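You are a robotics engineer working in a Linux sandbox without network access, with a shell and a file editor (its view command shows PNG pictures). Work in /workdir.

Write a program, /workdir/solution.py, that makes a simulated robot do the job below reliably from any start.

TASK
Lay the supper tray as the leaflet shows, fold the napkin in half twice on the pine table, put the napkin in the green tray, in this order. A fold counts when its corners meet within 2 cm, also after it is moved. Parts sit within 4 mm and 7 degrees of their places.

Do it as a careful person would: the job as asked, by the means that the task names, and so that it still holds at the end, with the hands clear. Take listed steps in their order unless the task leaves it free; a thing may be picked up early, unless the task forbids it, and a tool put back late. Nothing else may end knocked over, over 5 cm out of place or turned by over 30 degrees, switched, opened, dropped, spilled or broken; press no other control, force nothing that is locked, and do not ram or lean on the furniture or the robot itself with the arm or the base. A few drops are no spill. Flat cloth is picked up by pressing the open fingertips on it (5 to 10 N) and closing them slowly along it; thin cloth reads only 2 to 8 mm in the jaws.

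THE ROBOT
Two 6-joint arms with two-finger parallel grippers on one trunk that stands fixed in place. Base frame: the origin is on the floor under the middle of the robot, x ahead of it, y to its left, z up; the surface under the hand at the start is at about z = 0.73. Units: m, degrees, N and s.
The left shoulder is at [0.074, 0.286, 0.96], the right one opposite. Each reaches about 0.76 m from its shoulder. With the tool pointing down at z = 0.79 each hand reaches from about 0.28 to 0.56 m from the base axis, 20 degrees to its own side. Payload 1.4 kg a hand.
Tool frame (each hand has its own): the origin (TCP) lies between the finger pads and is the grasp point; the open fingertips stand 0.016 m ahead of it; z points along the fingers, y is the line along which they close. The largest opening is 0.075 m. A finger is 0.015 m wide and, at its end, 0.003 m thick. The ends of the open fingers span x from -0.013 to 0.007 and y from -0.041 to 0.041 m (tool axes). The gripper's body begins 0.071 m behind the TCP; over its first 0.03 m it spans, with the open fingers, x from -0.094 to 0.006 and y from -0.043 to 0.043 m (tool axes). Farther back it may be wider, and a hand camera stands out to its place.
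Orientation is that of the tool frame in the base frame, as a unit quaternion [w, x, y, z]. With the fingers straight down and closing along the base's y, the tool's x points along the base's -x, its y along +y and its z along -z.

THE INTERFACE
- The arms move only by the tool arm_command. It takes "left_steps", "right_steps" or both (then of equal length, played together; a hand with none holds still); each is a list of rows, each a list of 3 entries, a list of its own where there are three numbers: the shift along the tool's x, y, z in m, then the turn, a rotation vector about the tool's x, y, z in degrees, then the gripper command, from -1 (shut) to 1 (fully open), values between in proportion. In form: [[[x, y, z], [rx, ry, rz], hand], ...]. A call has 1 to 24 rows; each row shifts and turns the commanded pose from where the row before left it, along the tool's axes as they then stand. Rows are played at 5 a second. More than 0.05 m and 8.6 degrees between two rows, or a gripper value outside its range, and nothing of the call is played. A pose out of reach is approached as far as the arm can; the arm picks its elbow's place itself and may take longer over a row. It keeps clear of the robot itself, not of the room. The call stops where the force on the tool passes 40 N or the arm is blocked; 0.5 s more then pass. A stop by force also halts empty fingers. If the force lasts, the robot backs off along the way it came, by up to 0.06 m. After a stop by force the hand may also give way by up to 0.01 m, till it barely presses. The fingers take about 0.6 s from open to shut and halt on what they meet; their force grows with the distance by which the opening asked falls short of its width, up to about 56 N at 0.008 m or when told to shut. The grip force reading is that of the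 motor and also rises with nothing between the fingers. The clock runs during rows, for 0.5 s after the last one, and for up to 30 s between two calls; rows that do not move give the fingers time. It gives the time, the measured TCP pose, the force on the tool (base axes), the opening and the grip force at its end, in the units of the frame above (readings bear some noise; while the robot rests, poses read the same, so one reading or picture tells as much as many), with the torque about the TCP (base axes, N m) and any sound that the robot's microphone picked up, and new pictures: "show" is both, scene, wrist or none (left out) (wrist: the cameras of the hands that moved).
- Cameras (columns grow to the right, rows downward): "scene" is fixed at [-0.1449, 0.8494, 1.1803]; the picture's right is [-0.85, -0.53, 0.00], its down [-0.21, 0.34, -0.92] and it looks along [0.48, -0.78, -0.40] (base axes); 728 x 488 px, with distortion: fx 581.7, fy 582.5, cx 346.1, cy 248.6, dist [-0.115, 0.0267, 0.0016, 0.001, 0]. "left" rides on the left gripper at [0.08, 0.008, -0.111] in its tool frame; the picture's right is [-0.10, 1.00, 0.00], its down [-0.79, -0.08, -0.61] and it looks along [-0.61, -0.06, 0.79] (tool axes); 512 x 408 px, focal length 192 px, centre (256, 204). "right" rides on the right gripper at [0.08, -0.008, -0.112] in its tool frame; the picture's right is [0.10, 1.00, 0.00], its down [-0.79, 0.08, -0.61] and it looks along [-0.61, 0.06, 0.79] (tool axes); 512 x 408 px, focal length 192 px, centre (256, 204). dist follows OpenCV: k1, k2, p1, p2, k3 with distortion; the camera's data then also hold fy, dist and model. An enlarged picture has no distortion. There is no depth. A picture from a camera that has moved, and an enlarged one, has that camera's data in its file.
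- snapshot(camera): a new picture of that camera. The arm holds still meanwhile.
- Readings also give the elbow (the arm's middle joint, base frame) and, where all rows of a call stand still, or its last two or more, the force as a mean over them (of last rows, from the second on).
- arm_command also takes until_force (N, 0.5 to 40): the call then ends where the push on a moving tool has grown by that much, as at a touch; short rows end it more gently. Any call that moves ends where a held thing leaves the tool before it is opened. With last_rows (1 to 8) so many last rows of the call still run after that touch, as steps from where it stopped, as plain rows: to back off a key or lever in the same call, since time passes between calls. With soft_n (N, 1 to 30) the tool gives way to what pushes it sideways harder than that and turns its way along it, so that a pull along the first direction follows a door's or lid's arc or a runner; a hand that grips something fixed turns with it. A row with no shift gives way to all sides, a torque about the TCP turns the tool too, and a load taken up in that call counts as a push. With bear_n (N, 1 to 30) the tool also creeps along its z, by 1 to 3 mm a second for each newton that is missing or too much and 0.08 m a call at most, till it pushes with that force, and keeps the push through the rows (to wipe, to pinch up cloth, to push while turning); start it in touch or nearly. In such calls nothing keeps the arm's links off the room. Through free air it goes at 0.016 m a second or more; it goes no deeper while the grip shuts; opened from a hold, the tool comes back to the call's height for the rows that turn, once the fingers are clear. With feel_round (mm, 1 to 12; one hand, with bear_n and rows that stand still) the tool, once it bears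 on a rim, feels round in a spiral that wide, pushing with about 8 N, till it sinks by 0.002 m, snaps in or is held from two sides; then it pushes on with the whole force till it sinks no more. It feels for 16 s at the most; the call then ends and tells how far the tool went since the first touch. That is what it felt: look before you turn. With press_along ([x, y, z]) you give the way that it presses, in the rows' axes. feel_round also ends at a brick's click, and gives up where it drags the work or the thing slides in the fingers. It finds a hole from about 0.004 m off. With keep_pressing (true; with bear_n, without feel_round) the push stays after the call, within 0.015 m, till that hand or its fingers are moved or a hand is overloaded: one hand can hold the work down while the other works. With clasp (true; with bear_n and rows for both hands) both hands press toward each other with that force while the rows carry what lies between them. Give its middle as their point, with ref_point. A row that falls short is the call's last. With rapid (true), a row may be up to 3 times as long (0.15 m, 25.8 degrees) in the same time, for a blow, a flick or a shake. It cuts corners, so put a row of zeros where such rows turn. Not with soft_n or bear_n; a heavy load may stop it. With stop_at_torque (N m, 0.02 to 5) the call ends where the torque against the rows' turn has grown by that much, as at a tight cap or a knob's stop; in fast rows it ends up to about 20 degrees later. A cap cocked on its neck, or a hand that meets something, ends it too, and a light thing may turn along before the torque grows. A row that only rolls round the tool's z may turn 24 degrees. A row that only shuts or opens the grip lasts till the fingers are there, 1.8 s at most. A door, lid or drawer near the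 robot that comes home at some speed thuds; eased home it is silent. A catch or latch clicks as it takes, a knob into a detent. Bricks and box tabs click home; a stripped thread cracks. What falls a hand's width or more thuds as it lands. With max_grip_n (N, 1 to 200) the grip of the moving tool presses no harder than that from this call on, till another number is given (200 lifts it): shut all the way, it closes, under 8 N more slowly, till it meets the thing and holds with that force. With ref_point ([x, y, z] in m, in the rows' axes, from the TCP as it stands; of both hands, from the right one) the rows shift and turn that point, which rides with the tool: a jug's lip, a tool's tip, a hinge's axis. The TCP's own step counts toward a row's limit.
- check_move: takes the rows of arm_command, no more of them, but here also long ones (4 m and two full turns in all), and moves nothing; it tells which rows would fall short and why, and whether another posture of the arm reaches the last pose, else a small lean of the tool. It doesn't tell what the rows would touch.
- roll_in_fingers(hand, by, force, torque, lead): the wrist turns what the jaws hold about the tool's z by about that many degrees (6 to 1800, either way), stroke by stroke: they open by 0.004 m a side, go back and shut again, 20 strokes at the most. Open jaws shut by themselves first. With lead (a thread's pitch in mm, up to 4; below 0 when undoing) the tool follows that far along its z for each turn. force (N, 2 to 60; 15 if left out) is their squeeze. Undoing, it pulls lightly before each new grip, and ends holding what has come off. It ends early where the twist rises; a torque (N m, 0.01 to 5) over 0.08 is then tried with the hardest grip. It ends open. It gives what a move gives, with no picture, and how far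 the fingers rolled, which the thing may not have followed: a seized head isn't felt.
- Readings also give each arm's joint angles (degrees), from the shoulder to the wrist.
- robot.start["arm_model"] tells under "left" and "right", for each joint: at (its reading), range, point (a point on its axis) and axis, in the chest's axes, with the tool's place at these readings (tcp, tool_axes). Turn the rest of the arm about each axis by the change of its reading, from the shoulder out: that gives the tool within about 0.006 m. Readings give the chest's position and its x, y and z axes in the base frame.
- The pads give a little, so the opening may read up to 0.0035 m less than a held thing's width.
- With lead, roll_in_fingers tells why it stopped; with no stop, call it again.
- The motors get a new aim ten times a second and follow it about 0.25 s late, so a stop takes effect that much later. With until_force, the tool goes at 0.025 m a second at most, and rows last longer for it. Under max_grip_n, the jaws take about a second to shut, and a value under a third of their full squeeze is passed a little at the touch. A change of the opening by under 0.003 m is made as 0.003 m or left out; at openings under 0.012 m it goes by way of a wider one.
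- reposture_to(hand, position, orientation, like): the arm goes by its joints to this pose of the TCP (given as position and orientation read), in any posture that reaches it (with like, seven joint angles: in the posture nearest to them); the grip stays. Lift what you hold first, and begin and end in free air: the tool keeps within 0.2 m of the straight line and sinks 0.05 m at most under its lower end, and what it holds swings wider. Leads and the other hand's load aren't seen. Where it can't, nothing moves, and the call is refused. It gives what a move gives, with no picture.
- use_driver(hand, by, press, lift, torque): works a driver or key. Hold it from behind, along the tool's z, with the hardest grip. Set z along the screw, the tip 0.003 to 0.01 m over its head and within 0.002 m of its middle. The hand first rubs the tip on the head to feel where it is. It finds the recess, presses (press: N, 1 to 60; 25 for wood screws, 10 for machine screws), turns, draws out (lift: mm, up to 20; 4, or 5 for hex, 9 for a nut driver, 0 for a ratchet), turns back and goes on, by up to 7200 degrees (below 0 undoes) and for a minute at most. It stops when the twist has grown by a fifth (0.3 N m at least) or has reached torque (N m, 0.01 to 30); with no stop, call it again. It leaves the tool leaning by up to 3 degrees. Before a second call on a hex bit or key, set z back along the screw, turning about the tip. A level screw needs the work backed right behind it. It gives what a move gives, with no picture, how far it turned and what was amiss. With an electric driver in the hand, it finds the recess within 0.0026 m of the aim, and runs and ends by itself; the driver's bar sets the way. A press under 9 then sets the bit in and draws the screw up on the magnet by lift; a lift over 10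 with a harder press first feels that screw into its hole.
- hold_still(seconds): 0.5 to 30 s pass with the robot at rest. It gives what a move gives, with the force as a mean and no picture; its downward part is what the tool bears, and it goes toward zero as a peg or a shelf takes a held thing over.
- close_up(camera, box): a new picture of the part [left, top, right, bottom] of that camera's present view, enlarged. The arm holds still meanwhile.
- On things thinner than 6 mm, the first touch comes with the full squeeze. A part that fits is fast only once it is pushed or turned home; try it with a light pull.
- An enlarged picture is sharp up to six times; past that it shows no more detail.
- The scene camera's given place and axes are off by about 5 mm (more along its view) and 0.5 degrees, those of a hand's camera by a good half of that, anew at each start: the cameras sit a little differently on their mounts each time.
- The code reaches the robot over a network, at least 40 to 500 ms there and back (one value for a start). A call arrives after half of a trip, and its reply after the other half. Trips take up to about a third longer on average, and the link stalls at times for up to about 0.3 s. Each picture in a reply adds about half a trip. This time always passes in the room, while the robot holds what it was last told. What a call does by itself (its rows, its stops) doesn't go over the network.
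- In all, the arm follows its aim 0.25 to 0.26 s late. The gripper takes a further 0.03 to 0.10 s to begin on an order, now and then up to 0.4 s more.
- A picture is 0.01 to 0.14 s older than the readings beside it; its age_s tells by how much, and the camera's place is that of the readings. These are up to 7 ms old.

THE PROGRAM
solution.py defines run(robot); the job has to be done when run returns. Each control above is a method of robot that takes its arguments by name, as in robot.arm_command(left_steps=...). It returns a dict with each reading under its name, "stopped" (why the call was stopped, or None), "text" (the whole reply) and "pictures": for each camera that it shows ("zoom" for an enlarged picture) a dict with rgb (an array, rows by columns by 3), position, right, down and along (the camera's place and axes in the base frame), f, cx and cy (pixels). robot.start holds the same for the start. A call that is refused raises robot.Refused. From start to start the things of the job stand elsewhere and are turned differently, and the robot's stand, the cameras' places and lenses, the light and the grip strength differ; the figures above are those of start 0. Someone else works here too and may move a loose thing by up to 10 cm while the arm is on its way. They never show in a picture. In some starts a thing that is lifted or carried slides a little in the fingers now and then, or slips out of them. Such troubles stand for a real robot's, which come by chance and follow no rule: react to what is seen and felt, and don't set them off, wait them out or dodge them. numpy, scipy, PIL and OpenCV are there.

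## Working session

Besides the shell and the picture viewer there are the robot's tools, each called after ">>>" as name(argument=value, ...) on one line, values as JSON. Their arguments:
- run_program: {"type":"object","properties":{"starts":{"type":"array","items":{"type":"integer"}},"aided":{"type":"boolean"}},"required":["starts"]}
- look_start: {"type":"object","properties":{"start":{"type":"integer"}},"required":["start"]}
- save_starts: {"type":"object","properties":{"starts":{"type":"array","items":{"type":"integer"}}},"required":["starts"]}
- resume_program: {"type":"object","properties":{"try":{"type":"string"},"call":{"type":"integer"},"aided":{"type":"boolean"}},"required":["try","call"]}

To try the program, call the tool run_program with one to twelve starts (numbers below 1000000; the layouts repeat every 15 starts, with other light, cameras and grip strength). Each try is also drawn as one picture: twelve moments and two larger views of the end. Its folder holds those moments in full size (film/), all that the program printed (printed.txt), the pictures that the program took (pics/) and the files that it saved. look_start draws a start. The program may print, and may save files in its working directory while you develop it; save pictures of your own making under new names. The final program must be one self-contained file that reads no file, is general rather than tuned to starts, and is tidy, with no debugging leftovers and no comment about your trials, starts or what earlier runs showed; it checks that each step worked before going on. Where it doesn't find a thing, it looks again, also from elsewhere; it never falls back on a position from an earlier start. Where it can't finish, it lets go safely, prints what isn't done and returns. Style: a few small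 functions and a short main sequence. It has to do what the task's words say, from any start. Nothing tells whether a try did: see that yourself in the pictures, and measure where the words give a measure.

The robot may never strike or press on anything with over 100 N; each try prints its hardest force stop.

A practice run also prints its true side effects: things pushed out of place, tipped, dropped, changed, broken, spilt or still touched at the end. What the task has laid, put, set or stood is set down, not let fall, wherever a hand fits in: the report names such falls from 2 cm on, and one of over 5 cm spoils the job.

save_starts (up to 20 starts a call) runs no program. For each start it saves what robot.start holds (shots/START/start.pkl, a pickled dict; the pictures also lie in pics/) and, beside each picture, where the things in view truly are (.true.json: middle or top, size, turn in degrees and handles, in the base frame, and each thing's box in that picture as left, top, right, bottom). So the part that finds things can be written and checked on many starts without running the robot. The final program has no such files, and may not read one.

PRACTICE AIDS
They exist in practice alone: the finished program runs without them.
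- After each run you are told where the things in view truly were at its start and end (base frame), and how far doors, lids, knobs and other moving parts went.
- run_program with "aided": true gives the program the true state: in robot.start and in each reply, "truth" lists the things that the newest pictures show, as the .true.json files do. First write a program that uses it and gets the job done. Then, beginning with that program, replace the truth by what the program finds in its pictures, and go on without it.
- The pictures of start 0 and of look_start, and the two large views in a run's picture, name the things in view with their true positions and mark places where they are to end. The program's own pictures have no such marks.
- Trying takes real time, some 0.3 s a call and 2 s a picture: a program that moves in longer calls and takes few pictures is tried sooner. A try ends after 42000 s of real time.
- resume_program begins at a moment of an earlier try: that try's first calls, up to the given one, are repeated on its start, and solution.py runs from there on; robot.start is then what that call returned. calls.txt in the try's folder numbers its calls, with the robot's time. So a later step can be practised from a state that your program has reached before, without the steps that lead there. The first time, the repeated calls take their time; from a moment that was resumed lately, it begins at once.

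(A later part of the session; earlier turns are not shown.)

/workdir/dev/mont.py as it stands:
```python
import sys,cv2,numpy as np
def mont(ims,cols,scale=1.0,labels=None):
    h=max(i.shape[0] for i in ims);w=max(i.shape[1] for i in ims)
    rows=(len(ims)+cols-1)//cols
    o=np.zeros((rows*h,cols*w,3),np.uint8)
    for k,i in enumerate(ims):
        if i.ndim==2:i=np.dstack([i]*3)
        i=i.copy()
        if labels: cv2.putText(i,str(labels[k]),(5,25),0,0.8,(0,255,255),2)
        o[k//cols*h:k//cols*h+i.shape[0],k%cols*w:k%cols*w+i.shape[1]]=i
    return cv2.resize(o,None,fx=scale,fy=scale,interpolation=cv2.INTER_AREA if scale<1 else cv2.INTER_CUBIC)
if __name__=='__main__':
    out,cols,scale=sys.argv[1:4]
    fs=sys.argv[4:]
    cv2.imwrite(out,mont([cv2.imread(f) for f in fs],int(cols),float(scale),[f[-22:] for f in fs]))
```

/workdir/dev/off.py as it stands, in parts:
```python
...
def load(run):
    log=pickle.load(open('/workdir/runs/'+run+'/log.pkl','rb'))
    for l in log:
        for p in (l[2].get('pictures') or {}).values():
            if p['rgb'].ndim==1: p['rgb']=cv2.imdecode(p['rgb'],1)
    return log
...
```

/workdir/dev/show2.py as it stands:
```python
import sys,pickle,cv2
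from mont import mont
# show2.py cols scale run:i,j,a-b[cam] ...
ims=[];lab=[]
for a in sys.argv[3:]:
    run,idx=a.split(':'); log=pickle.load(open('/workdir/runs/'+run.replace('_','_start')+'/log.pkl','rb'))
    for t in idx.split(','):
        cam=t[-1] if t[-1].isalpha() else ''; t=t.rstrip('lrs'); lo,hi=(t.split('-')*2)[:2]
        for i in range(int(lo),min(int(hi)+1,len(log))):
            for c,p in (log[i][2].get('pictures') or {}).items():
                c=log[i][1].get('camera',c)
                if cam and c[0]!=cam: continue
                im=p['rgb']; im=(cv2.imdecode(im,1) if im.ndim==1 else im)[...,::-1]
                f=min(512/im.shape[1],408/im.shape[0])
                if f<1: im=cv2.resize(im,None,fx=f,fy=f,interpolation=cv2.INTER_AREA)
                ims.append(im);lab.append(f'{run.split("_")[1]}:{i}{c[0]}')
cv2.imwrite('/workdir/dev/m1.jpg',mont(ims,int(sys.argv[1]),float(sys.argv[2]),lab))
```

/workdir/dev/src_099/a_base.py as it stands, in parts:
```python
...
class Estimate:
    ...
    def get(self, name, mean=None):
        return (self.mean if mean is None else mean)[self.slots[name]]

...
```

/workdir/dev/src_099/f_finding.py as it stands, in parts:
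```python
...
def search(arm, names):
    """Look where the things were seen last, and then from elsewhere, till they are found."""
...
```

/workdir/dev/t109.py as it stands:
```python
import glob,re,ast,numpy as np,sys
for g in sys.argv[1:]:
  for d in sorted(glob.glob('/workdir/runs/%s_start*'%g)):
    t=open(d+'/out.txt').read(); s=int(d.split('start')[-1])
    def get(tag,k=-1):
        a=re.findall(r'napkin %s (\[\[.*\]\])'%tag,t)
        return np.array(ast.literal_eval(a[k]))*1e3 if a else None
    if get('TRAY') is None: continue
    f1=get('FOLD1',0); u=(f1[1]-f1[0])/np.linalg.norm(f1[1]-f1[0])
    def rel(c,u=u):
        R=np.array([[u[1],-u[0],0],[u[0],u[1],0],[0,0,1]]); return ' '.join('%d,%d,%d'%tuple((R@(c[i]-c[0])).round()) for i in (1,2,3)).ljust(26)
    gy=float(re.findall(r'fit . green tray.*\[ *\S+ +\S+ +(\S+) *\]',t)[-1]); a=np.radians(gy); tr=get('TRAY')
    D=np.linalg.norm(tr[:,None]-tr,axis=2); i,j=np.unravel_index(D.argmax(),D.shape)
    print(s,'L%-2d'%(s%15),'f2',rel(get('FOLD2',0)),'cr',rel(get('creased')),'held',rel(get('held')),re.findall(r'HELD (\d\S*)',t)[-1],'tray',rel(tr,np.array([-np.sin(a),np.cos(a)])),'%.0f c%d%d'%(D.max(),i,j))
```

```bash
cd /workdir/dev; f=../runs/099_start383/out.txt; a=$(grep -n "napkin gathered" $f | head -1 | cut -d: -f1); sed -n "$((a-22)),\$p" $f | grep -v "fit r\|fit l\|reaching\|way \|steer\|drift\|NOTE above" | cut -c1-150 | head -130 | grep -v "^#.*o=14\|^#.*o=40\|^#.*o=39"
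```

```text
#208 t=254.4 {'show': 'wrist'}  l10 [0.271 0.162 1.028] F[-0.4, -0.5, 0.7] o=75.0 g=0 r10 [ 0.272 -0.139  1.025] F[-1.0, 1.0, 0.4] o=75.0 g=0
   corners [[628, 182], [303, 182], [309, -149], [628, -145]] [1, 1, 1, 1]
  napkin seen [[0.632, -0.14, 0.731], [0.624, 0.182, 0.731], [0.302, 0.181, 0.731], [0.311, -0.142, 0.731]] 0.733 1.0
   NOTE spread [-4. -1. -0.] gain 2 slack -4 [0, 2] 
#209 t=259.3 {'show': 'wrist'}  l15 [0.468 0.165 0.802] F[0.5, 0.0, 0.9] o=49.0 g=0 r15 [ 0.467 -0.129  0.793] F[-0.3, -0.3, 0.2] o=49.0 g=0
   side left -164 158
   side right -161 163
#210 t=260.9 {'max_grip_n': 200}  l2 [0.464 0.17  0.772] F[1.7, -1.0, -0.2] o=49.0 g=0 r2 [ 0.469 -0.126  0.768] F[-2.8, -1.6, 0.2] o=49.0 g=0
#211 t=263.0   l6 [0.462 0.17  0.747] F[1.0, -0.6, 9.5] o=49.0 g=0 r6 [ 0.469 -0.126  0.746] F[-1.3, -1.1, 10.7] o=49.0 g=0
#212 t=265.0   l6 [0.462 0.17  0.747] F[1.4, -1.0, 8.2] o=16.5 g=1 r6 [ 0.467 -0.126  0.746] F[-0.1, 0.0, 10.5] o=17.3 g=1
  napkin gathered [[0.613, -0.141, 0.731], [0.606, 0.182, 0.731], [0.318, 0.181, 0.731], [0.325, -0.142, 0.731]] 0.746 0.93
#213 t=266.5   l4 [0.46  0.17  0.753] F[0.9, -0.4, -0.8] o=16.3 g=0 r4 [ 0.466 -0.128  0.75 ] F[1.1, 0.0, -0.8] o=17.1 g=0
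#214 t=267.5   l1 [0.461 0.171 0.754] F[0.2, 0.6, -0.2] o=16.3 g=0 r1 [ 0.467 -0.127  0.754] F[-0.7, 0.1, -1.0] o=17.1 g=0
#215 t=269.0 {'show': 'wrist'}  l3 [0.462 0.17  0.756] F[-0.5, 0.0, 0.4] o=1.7 g=51 r3 [ 0.466 -0.126  0.754] F[-1.5, -0.4, -0.1] o=1.7 g=48
   HELD [1.7, 1.7] [10.0, 10.3]
  napkin pinched [[0.608, -0.143, 0.731], [0.607, 0.18, 0.731], [0.318, 0.182, 0.731], [0.326, -0.142, 0.731]] 0.75 0.93
   side left -146 146
   side right -145 139
   NOTE strip run 40
#216 t=274.4   l21 [0.62  0.024 0.925] F[-3.0, 1.6, -1.1] o=1.7 g=51 r21 [ 0.627 -0.271  0.903] F[-2.3, -0.2, 0.1] o=1.7 g=49
#217 t=278.9   l18 [0.394 0.016 0.764] F[0.2, -0.1, 1.1] o=1.7 g=52 r18 [ 0.399 -0.272  0.752] F[-1.6, 0.9, 0.6] o=1.7 g=48
#218 t=280.3   l1 [0.392 0.02  0.762] F[0.7, 0.0, -0.4] o=15.8 g=0 r1 [ 0.396 -0.272  0.754] F[0.1, 0.1, -0.1] o=15.8 g=0
#219 t=282.3   l6 [0.39  0.023 0.833] F[-0.3, 0.5, 0.2] o=15.8 g=0 r6 [ 0.395 -0.272  0.827] F[0.4, 0.1, -1.4] o=15.8 g=0
#220 t=285.9 {'show': 'wrist'}  l14 [0.272 0.162 1.028] F[-0.1, -0.2, -0.3] o=75.0 g=0 r14 [ 0.273 -0.138  1.028] F[-0.9, -0.5, -0.4] o=75.0 g=0
   corners [[550, 33], [397, 36], [392, -291], [545, -298]] [1, 1, 1, 1]
  napkin seen [[0.547, -0.292, 0.732], [0.549, 0.03, 0.731], [0.543, 0.036, 0.732], [0.543, -0.287, 0.731]] 0.743 0.52
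  napkin FOLD1 [[0.547, -0.292, 0.732], [0.549, 0.03, 0.731], [0.543, 0.036, 0.732], [0.543, -0.287, 0.731]] 0.743 0.52
#221 t=287.7   l2 [0.303 0.201 1.021] F[0.7, -0.7, 1.9] o=75.0 g=0
   NOTE ends [-141.    3.]
  napkin pressed [[0.547, -0.293, 0.732], [0.546, 0.031, 0.732], [0.542, 0.036, 0.732], [0.543, -0.286, 0.731]] 0.742 0.53
#239 t=316.6 {'show': 'wrist'}  r7 [0.472 0.01  0.795] F[-0.6, -0.5, -0.7] o=52.1 g=0
   NOTE end -4 -1
#240 t=317.9 {'max_grip_n': 200}  r2 [0.469 0.008 0.766] F[1.0, 0.7, -0.1] o=52.1 g=0
#241 t=319.9   r6 [0.468 0.008 0.747] F[-3.2, -3.1, 8.5] o=51.9 g=0
#242 close_up {'camera': 'right', 'box': [126, 70, 386, 278]}
#243 t=322.3   r7 [0.469 0.004 0.746] F[-0.1, 1.2, 6.9] o=21.5 g=0
#244 t=323.9   r4 [0.468 0.002 0.748] F[0.5, 0.7, -0.1] o=21.5 g=0
#245 close_up {'camera': 'right', 'box': [126, 70, 386, 278]}
#246 t=325.1   r1 [0.467 0.001 0.751] F[2.1, 3.0, -1.1] o=21.5 g=0
#247 t=331.6   r3 [0.469 0.001 0.753] F[0.1, 0.5, -0.5] o=6.8 g=9
   HELD [6.8] [8.5]
#248 t=332.8   r2 [0.469 0.001 0.754] F[-0.6, -0.3, -0.5] o=17.9 g=0
#249 t=333.7   r1 [0.476 0.001 0.758] F[-1.3, -1.1, -0.1] o=17.9 g=0
#250 t=335.6   r3 [0.476 0.001 0.758] F[-0.3, -1.5, 0.3] o=2.1 g=51
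   NOTE unjam 2.1
#251 close_up {'camera': 'right', 'box': [126, 70, 386, 278]}
#252 snapshot {'camera': 'right'}
  napkin scooped [[0.566, -0.239, 0.731], [0.523, 0.05, 0.741], [0.528, 0.048, 0.732], [0.537, -0.27, 0.731]] 0.76 0.48
#253 snapshot {'camera': 'right'}
#254 t=342.3 {'show': 'wrist'}  r24 [ 0.474 -0.211  0.786] F[0.1, -0.4, 0.0] o=2.1 g=52
   NOTE end 11 21
#255 t=344.3   r5 [ 0.486 -0.233  0.763] F[-1.4, 0.2, 0.9] o=2.1 g=51
  napkin down [[0.565, -0.247, 0.731], [0.542, -0.19, 0.757], [0.542, -0.193, 0.754], [0.537, -0.276, 0.731]] 0.768 0.25
#256 t=345.5   r2 [ 0.486 -0.236  0.757] F[-2.3, -0.1, 0.9] o=16.0 g=0
#257 t=348.3   r10 [ 0.483 -0.289  0.798] F[-0.1, -0.2, -1.0] o=16.0 g=0
#258 t=350.2 {'show': 'wrist'}  r6 [ 0.473 -0.229  0.828] F[-0.5, -0.8, -0.4] o=16.0 g=0
   NOTE ends [ -2. 160.]
   NOTE gaps [-8.  0.  8. 16. 24.]
  napkin wings [[0.565, -0.247, 0.731], [0.56, -0.271, 0.75], [0.557, -0.252, 0.742], [0.537, -0.276, 0.731]] 0.763 0.26
#259 t=351.8   r3 [ 0.505 -0.166  0.803] F[-3.4, -2.0, 0.2] o=0.0 g=39
#260 t=353.5   r5 [ 0.509 -0.165  0.756] F[-0.6, 0.3, 0.7] o=0.0 g=39
#261 t=354.5   r1 [ 0.509 -0.165  0.753] F[0.8, 0.3, 0.7] o=0.0 g=40
#262 t=360.1   r24 [ 0.524 -0.288  0.768] F[2.2, 1.0, -1.0] o=0.0 g=39
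#263 t=361.6   r4 [ 0.524 -0.287  0.797] F[-0.2, -0.3, -0.5] o=0.0 g=39
#264 t=363.5 {'show': 'wrist'}  r6 [ 0.476 -0.232  0.831] F[0.9, -0.3, -0.9] o=16.0 g=0
   NOTE ends [ -2. 162.]
   NOTE gaps [-16.  -8.   0.   8.]
  napkin wings [[0.565, -0.248, 0.731], [0.562, -0.275, 0.731], [0.558, -0.255, 0.736], [0.536, -0.276, 0.731]] 0.763 0.26
#265 t=365.1   r3 [ 0.449 -0.167  0.806] F[-2.1, -1.3, 0.9] o=0.0 g=39
#266 t=366.8   r5 [ 0.448 -0.167  0.756] F[-2.0, -0.6, -0.5] o=0.0 g=39
#267 t=367.8   r1 [ 0.447 -0.166  0.751] F[-1.7, -0.9, 1.8] o=0.0 g=40
#268 t=373.4   r24 [ 0.423 -0.288  0.769] F[-0.3, 0.5, 0.3] o=0.0 g=39
#269 t=374.9   r4 [ 0.423 -0.288  0.797] F[0.7, 0.9, -0.3] o=0.0 g=39
#270 t=376.9 {'show': 'wrist'}  r6 [ 0.476 -0.232  0.833] F[-1.2, 0.1, 0.2] o=16.0 g=0
   NOTE ends [-12. 160.]
   NOTE gaps []
  napkin wings [[0.566, -0.247, 0.731], [0.564, -0.274, 0.731], [0.565, -0.252, 0.732], [0.538, -0.276, 0.731]] 0.752 0.27
#271 t=378.2   r2 [ 0.508 -0.23   0.794] F[-3.3, -1.0, 0.0] o=27.9 g=0
#272 t=379.8   r4 [ 0.511 -0.23   0.756] F[-2.8, -0.5, 0.4] o=27.9 g=0
#273 t=380.7   r1 [ 0.511 -0.228  0.753] F[0.8, 0.1, -0.1] o=27.9 g=0
#274 t=382.7   r6 [ 0.54  -0.262  0.754] F[-3.6, -0.3, 1.0] o=27.9 g=0
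#275 t=384.4   r5 [ 0.536 -0.263  0.744] F[-2.5, -1.3, 7.8] o=27.9 g=0
#276 t=386.2   r5 [ 0.539 -0.262  0.792] F[-0.3, 0.0, -1.1] o=27.9 g=0
#277 close_up {'camera': 'scene', 'box': [258, 165, 367, 238]}
#278 t=389.9 {'show': 'wrist'}  l13 [0.272 0.162 1.027] F[0.3, 0.2, 0.2] o=75.0 g=0 r13 [ 0.273 -0.138  1.025] F[-0.7, 0.6, 0.1] o=75.0 g=0
   corners [[571, -112], [394, -127], [420, -298], [567, -283]] [1, 1, 1, 1]
  napkin seen [[0.566, -0.247, 0.731], [0.565, -0.274, 0.731], [0.565, -0.253, 0.734], [0.538, -0.277, 0.731]] 0.752 0.27
  napkin FOLD2 [[0.566, -0.247, 0.731], [0.565, -0.274, 0.731], [0.565, -0.253, 0.734], [0.538, -0.277, 0.731]] 0.752 0.27
   NOTE ends [-157.    3.]
  napkin creased [[0.564, -0.246, 0.731], [0.561, -0.273, 0.731], [0.569, -0.243, 0.732], [0.536, -0.274, 0.731]] 0.754 0.28
#293 close_up {'camera': 'scene', 'box': [249, 181, 348, 247]}
   NOTE more 8
   NOTE ends [-151.   15.]
#298 close_up {'camera': 'left', 'box': [126, 70, 386, 278]}
#299 t=428.3   l8 [ 0.475 -0.118  0.776] F[-0.5, -0.1, 0.2] o=7.4 g=21
```

```bash
cd /workdir/dev; python3 show2.py 3 1.0 099_383:245,251,252; python3 - <<'EOF'
import pickle
log=pickle.load(open('/workdir/runs/099_start383/log.pkl','rb'))
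for i in range(241,254):
    for t in log[i][2].get('truth') or []:
        if t['name']=='napkin': print(i,log[i][0],t['own_corners'])
print(log[247][2]['text'][:600])
EOF
grep -h -B1 "^   HELD \[[0-9.]*\] " ../runs/0{76,79,89,98,99}_start*/out.txt | grep -o "o=[0-9.]* g=[0-9]*" | awk -F'[= ]' '$2>3.2' | tr '\n' ';'
```

```text
241 arm_command [[0.547, -0.293, 0.732], [0.546, 0.031, 0.732], [0.542, 0.036, 0.732], [0.543, -0.286, 0.731]]
242 close_up [[0.547, -0.293, 0.732], [0.546, 0.031, 0.732], [0.542, 0.036, 0.732], [0.543, -0.286, 0.731]]
243 arm_command [[0.547, -0.287, 0.732], [0.541, 0.037, 0.732], [0.538, 0.042, 0.733], [0.543, -0.281, 0.731]]
244 arm_command [[0.547, -0.287, 0.732], [0.538, 0.036, 0.732], [0.535, 0.042, 0.732], [0.543, -0.281, 0.731]]
245 close_up [[0.547, -0.287, 0.732], [0.538, 0.036, 0.732], [0.535, 0.042, 0.732], [0.543, -0.281, 0.731]]
246 arm_command [[0.547, -0.287, 0.732], [0.537, 0.036, 0.732], [0.535, 0.042, 0.731], [0.543, -0.281, 0.731]]
247 arm_command [[0.55, -0.28, 0.732], [0.531, 0.042, 0.732], [0.532, 0.044, 0.731], [0.542, -0.278, 0.731]]
248 arm_command [[0.55, -0.279, 0.732], [0.534, 0.043, 0.732], [0.534, 0.044, 0.731], [0.542, -0.278, 0.731]]
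249 arm_command [[0.55, -0.279, 0.732], [0.535, 0.04, 0.732], [0.537, 0.044, 0.731], [0.542, -0.278, 0.731]]
250 arm_command [[0.566, -0.239, 0.731], [0.523, 0.05, 0.74], [0.528, 0.048, 0.732], [0.537, -0.27, 0.731]]
251 close_up [[0.566, -0.239, 0.731], [0.523, 0.05, 0.741], [0.528, 0.048, 0.732], [0.537, -0.27, 0.731]]
252 snapshot [[0.566, -0.239, 0.731], [0.523, 0.05, 0.741], [0.528, 0.048, 0.732], [0.537, -0.27, 0.731]]
253 snapshot [[0.566, -0.239, 0.731], [0.523, 0.05, 0.741], [0.528, 0.048, 0.732], [0.537, -0.27, 0.731]]
t: 331.6
left_position: [0.303, 0.2014, 1.0201]
left_orientation: [0.153, 0.079, 0.985, -0.027]
left_force: [0.1, -0.3, 0.3]
left_mean force: [0.01, 0.01, 0.11]
left_wrist_torque: [0.03, 0.01, 0.02]
left_opening: 0.075
left_grip_force: 0.0
left_joint angles: [21.5, -8.5, 0.0, 102.8, 67.9, 92.2, 12.0]
left_elbow: [0.0421, 0.3072, 1.221]
right_position: [0.4686, 0.0013, 0.7531]
right_orientation: [0.141, -0.008, 0.989, -0.045]
right_force: [0.1, 0.5, -0.5]
right_mean force: [0.1, 0.23, 0.03]
right_wrist_torque: [-0.01, -0.01, 0.0]
right_opening: 0.0068
right_grip_force: 9.0
right_joint angles: [
o=7.8 g=46;o=7.2 g=15;o=9.5 g=51;o=9.4 g=55;o=8.1 g=43;o=8.1 g=42;o=8.3 g=45;o=9.9 g=50;o=10.4 g=49;o=9.9 g=54;o=7.9 g=46;o=8.9 g=42;o=6.8 g=9;
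```

View /workdir/dev/m1.jpg

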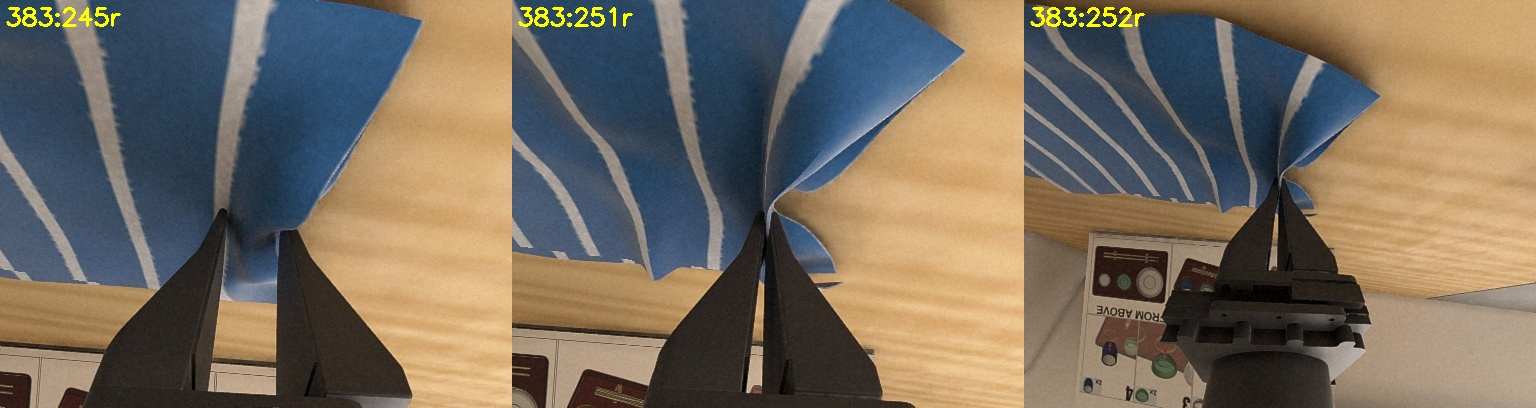

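```bash
cd /workdir/dev; python3 t123.py 058 068 069 076 079 089 098 099 2>/dev/null | grep "#0" | awk '{print $2,$3,$6,"z",$8,"far",$11,"str",$13,$14,"hem",$16,"tilt",$18,"dz",$22,"sw",$26,$28,"lay",$34,$36}' | sort -k7 -n | column -t | cut -c1-130
```

```text
bash: column: command not found
```

```bash
cd /workdir/dev; python3 t123.py 058 068 069 076 079 089 098 099 2>/dev/null | grep "#0" > t123.txt; python3 - <<'EOF'
import re,numpy as np
R=[]
for l in open('/workdir/dev/t123.txt'):
    p=l.split(); R.append([float(x) for x in (p[1],p[5],p[7],p[10],p[12],p[13],p[15],p[17],p[19],p[21],p[25],p[27],p[29],p[33],p[35])])
R=np.array(R); N='start held z far stripe1 stripe2 hem tilt roll dz swfar swstripe swroll layx layy'.split()
jam=R[:,1]>4; print(len(R),jam.sum())
for k,n in enumerate(N[2:],2):
    g=R[~jam,k]; print('%-8s good q10/50/90 %s | jam %s'%(n,np.nanpercentile(g,[10,50,90]).round(1),np.sort(R[jam,k]).round(0)))
EOF
```

```text
64 9
z        good q10/50/90 [5.3 7.3 9.3] | jam [ 4.  5.  5.  6.  6.  6.  8.  9. 11.]
far      good q10/50/90 [65.5 69.5 73.8] | jam [66. 68. 68. 69. 69. 70. 70. 75. 77.]
stripe1  good q10/50/90 [-1.6  1.5  4. ] | jam [0. 1. 1. 1. 2. 2. 2. 3. 4.]
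stripe2  good q10/50/90 [-0.5  4.   6. ] | jam [2. 3. 4. 4. 4. 5. 5. 5. 6.]
hem      good q10/50/90 [40.8 43.  45.1] | jam [42. 43. 43. 43. 44. 44. 44. 44. 46.]
tilt     good q10/50/90 [19.5 19.9 23.9] | jam [19. 19. 20. 20. 20. 20. 20. 20. 22.]
roll     good q10/50/90 [-2.1 -1.8 -1.5] | jam [-2. -2. -2. -2. -2. -2. -2. -2. -2.]
dz       good q10/50/90 [-2.  -1.7 -1.4] | jam [-2. -2. -2. -2. -2. -2. -2. -2. -2.]
swfar    good q10/50/90 [48.7 64.5 73.3] | jam [32. 40. 47. 56. 66. 67. 69. 74. 76.]
swstripe good q10/50/90 [-3.5 -0.7  2.2] | jam [-2. -1. -1. -0.  1.  2.  3.  3.  5.]
swroll   good q10/50/90 [-3.7 -3.2 -2.9] | jam [-4. -4. -3. -3. -3. -3. -3. -3. -3.]
layx     good q10/50/90 [-13.2  -5.   -1.4] | jam [-14. -10.  -6.  -5.  -5.  -4.  -2.  -2.   3.]
layy     good q10/50/90 [3.  7.  9.6] | jam [5. 5. 6. 6. 7. 8. 8. 8. 9.]
```

```bash
cd /workdir/dev; python3 t109.py 069 076 079 089 098 099 > t109.txt; python3 - <<'EOF'
import re,numpy as np,itertools
R=[];N=[]
for l in open('/workdir/dev/t109.txt'):
    m=re.search(r'tray (\S+) (\S+) (\S+) +(\d+)',l); f=re.search(r'f2 (\S+) (\S+) (\S+)',l)
    if m and int(m.group(4))<27: R.append([[[0,0,0]]+[list(map(float,g.split(','))) for g in x.groups()[:3]] for x in(f,m)]); N.append(l[:8])
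R=np.array(R); print(len(R))
for k,n in enumerate(('table','tray')):
    X=R[:,k]; print(n,'mean',X.mean(0).round(1).tolist(),'sd',X.std(0).round(1).tolist())
    for dx,dy in((0,0),(2,0),(3,0),(4,0),(5,0),(3,-2),(4,-2),(3,-4),(3,2)):
        Y=X.copy(); Y[:,1:3,:2]+=(dx,dy); d=np.max([np.linalg.norm(Y[:,i]-Y[:,j],axis=1) for i,j in itertools.combinations(range(4),2)],axis=0)
        print('  ',dx,dy,'mean %.1f'%d.mean(),np.sort(d)[-8:].round(0))
EOF
```

```text
49
table mean [[0.0, 0.0, 0.0], [-4.1, -5.4, 0.4], [-7.0, 4.8, 4.5], [-4.1, 7.4, -0.4]] sd [[0.0, 0.0, 0.0], [6.6, 4.0, 0.8], [6.5, 4.9, 4.5], [3.1, 3.2, 0.5]]
   0 0 mean 16.7 [20. 21. 21. 22. 24. 26. 27. 40.]
   2 0 mean 16.6 [21. 21. 21. 22. 22. 25. 26. 40.]
   3 0 mean 16.6 [21. 21. 21. 22. 22. 25. 26. 40.]
   4 0 mean 16.7 [21. 21. 22. 22. 22. 24. 26. 40.]
   5 0 mean 16.9 [21. 21. 22. 22. 23. 24. 25. 40.]
   3 -2 mean 18.0 [23. 23. 23. 23. 23. 24. 28. 40.]
   4 -2 mean 18.1 [22. 23. 23. 23. 24. 24. 28. 40.]
   3 -4 mean 19.4 [24. 24. 24. 25. 25. 25. 30. 40.]
   3 2 mean 15.6 [19. 20. 21. 21. 22. 24. 26. 40.]
tray mean [[0.0, 0.0, 0.0], [-3.3, 1.6, 1.0], [-5.7, 11.5, 3.0], [-4.9, 7.5, -0.6]] sd [[0.0, 0.0, 0.0], [4.2, 2.7, 0.6], [6.1, 4.2, 2.2], [2.8, 3.1, 0.7]]
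   0 0 mean 14.8 [18. 18. 19. 21. 22. 24. 25. 26.]
   2 0 mean 14.3 [17. 17. 18. 20. 22. 24. 25. 26.]
   3 0 mean 14.1 [17. 17. 18. 20. 23. 24. 25. 27.]
   4 0 mean 14.1 [17. 18. 18. 20. 23. 23. 26. 28.]
   5 0 mean 14.1 [17. 18. 19. 20. 23. 24. 26. 28.]
   3 -2 mean 13.3 [16. 16. 18. 20. 21. 22. 23. 25.]
   4 -2 mean 13.3 [16. 17. 18. 20. 22. 22. 24. 26.]
   3 -4 mean 13.6 [17. 17. 18. 19. 20. 21. 22. 24.]
   3 2 mean 15.6 [18. 19. 19. 22. 25. 25. 27. 29.]
```

```bash
cd /workdir; ls; wc -l src/*.py; cat dev/build.py
```

```text
dev
pics
runs
shots
solution.py
src
start0
  190 src/a_base.py
  147 src/b_models.py
  305 src/c_seeing.py
   98 src/d_moving.py
  107 src/e_survey.py
  192 src/f_finding.py
  173 src/g_laying.py
  112 src/h_touch.py
  162 src/i_napkin.py
  392 src/j_folding.py
   68 src/k_main.py
 1946 total
"""build.py final | build.py a.py+b.py+.. [RUN:CALL ...] -> solution.py ; RUN:CALL embeds the state after that call (resume(r) restores it)"""
import sys,glob,pickle,zlib,base64,numpy as np
src=''.join(open(f).read() for f in sorted(glob.glob('/workdir/src/*.py')))
a=sys.argv[1:]
if a==['final']: out=''.join(l for l in src.splitlines(True) if not l.rstrip().endswith('# DEV')).rstrip()+'\n'
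else:
    out=src+open('/workdir/dev/head.py').read(); B={}
    for x in a[1:]:
        run,call=x.split(':'); log=pickle.load(open('/workdir/runs/%s/log.pkl'%run.replace('_','_start'),'rb')); call=int(call)
        s={k:v for k,v in log[0][2].items() if k not in('truth','text')}
        s['pictures']={c:{**p,'rgb':np.zeros_like(p['rgb'])} for c,p in s['pictures'].items()}
        T={}
        for e in log[:call+1]:
            for t in e[2].get('truth') or []: T[t['name']]=t
        r=[e[2] for e in log[:call+1] if 'left_position' in e[2]][-1]
        B[int(run.split('_')[1])]=(list(r['left_position'])+list(r['right_position']),base64.b64encode(zlib.compress(pickle.dumps((s,log[call+1][3],T)))).decode())
    out+='\nBLOBS=%r\n'%B
    if a: out+=''.join(open('/workdir/dev/'+f).read() for f in a[0].split('+'))
compile(out,'solution.py','exec'); open('/workdir/solution.py','w').write(out); print(len(out.splitlines()),'lines')
```

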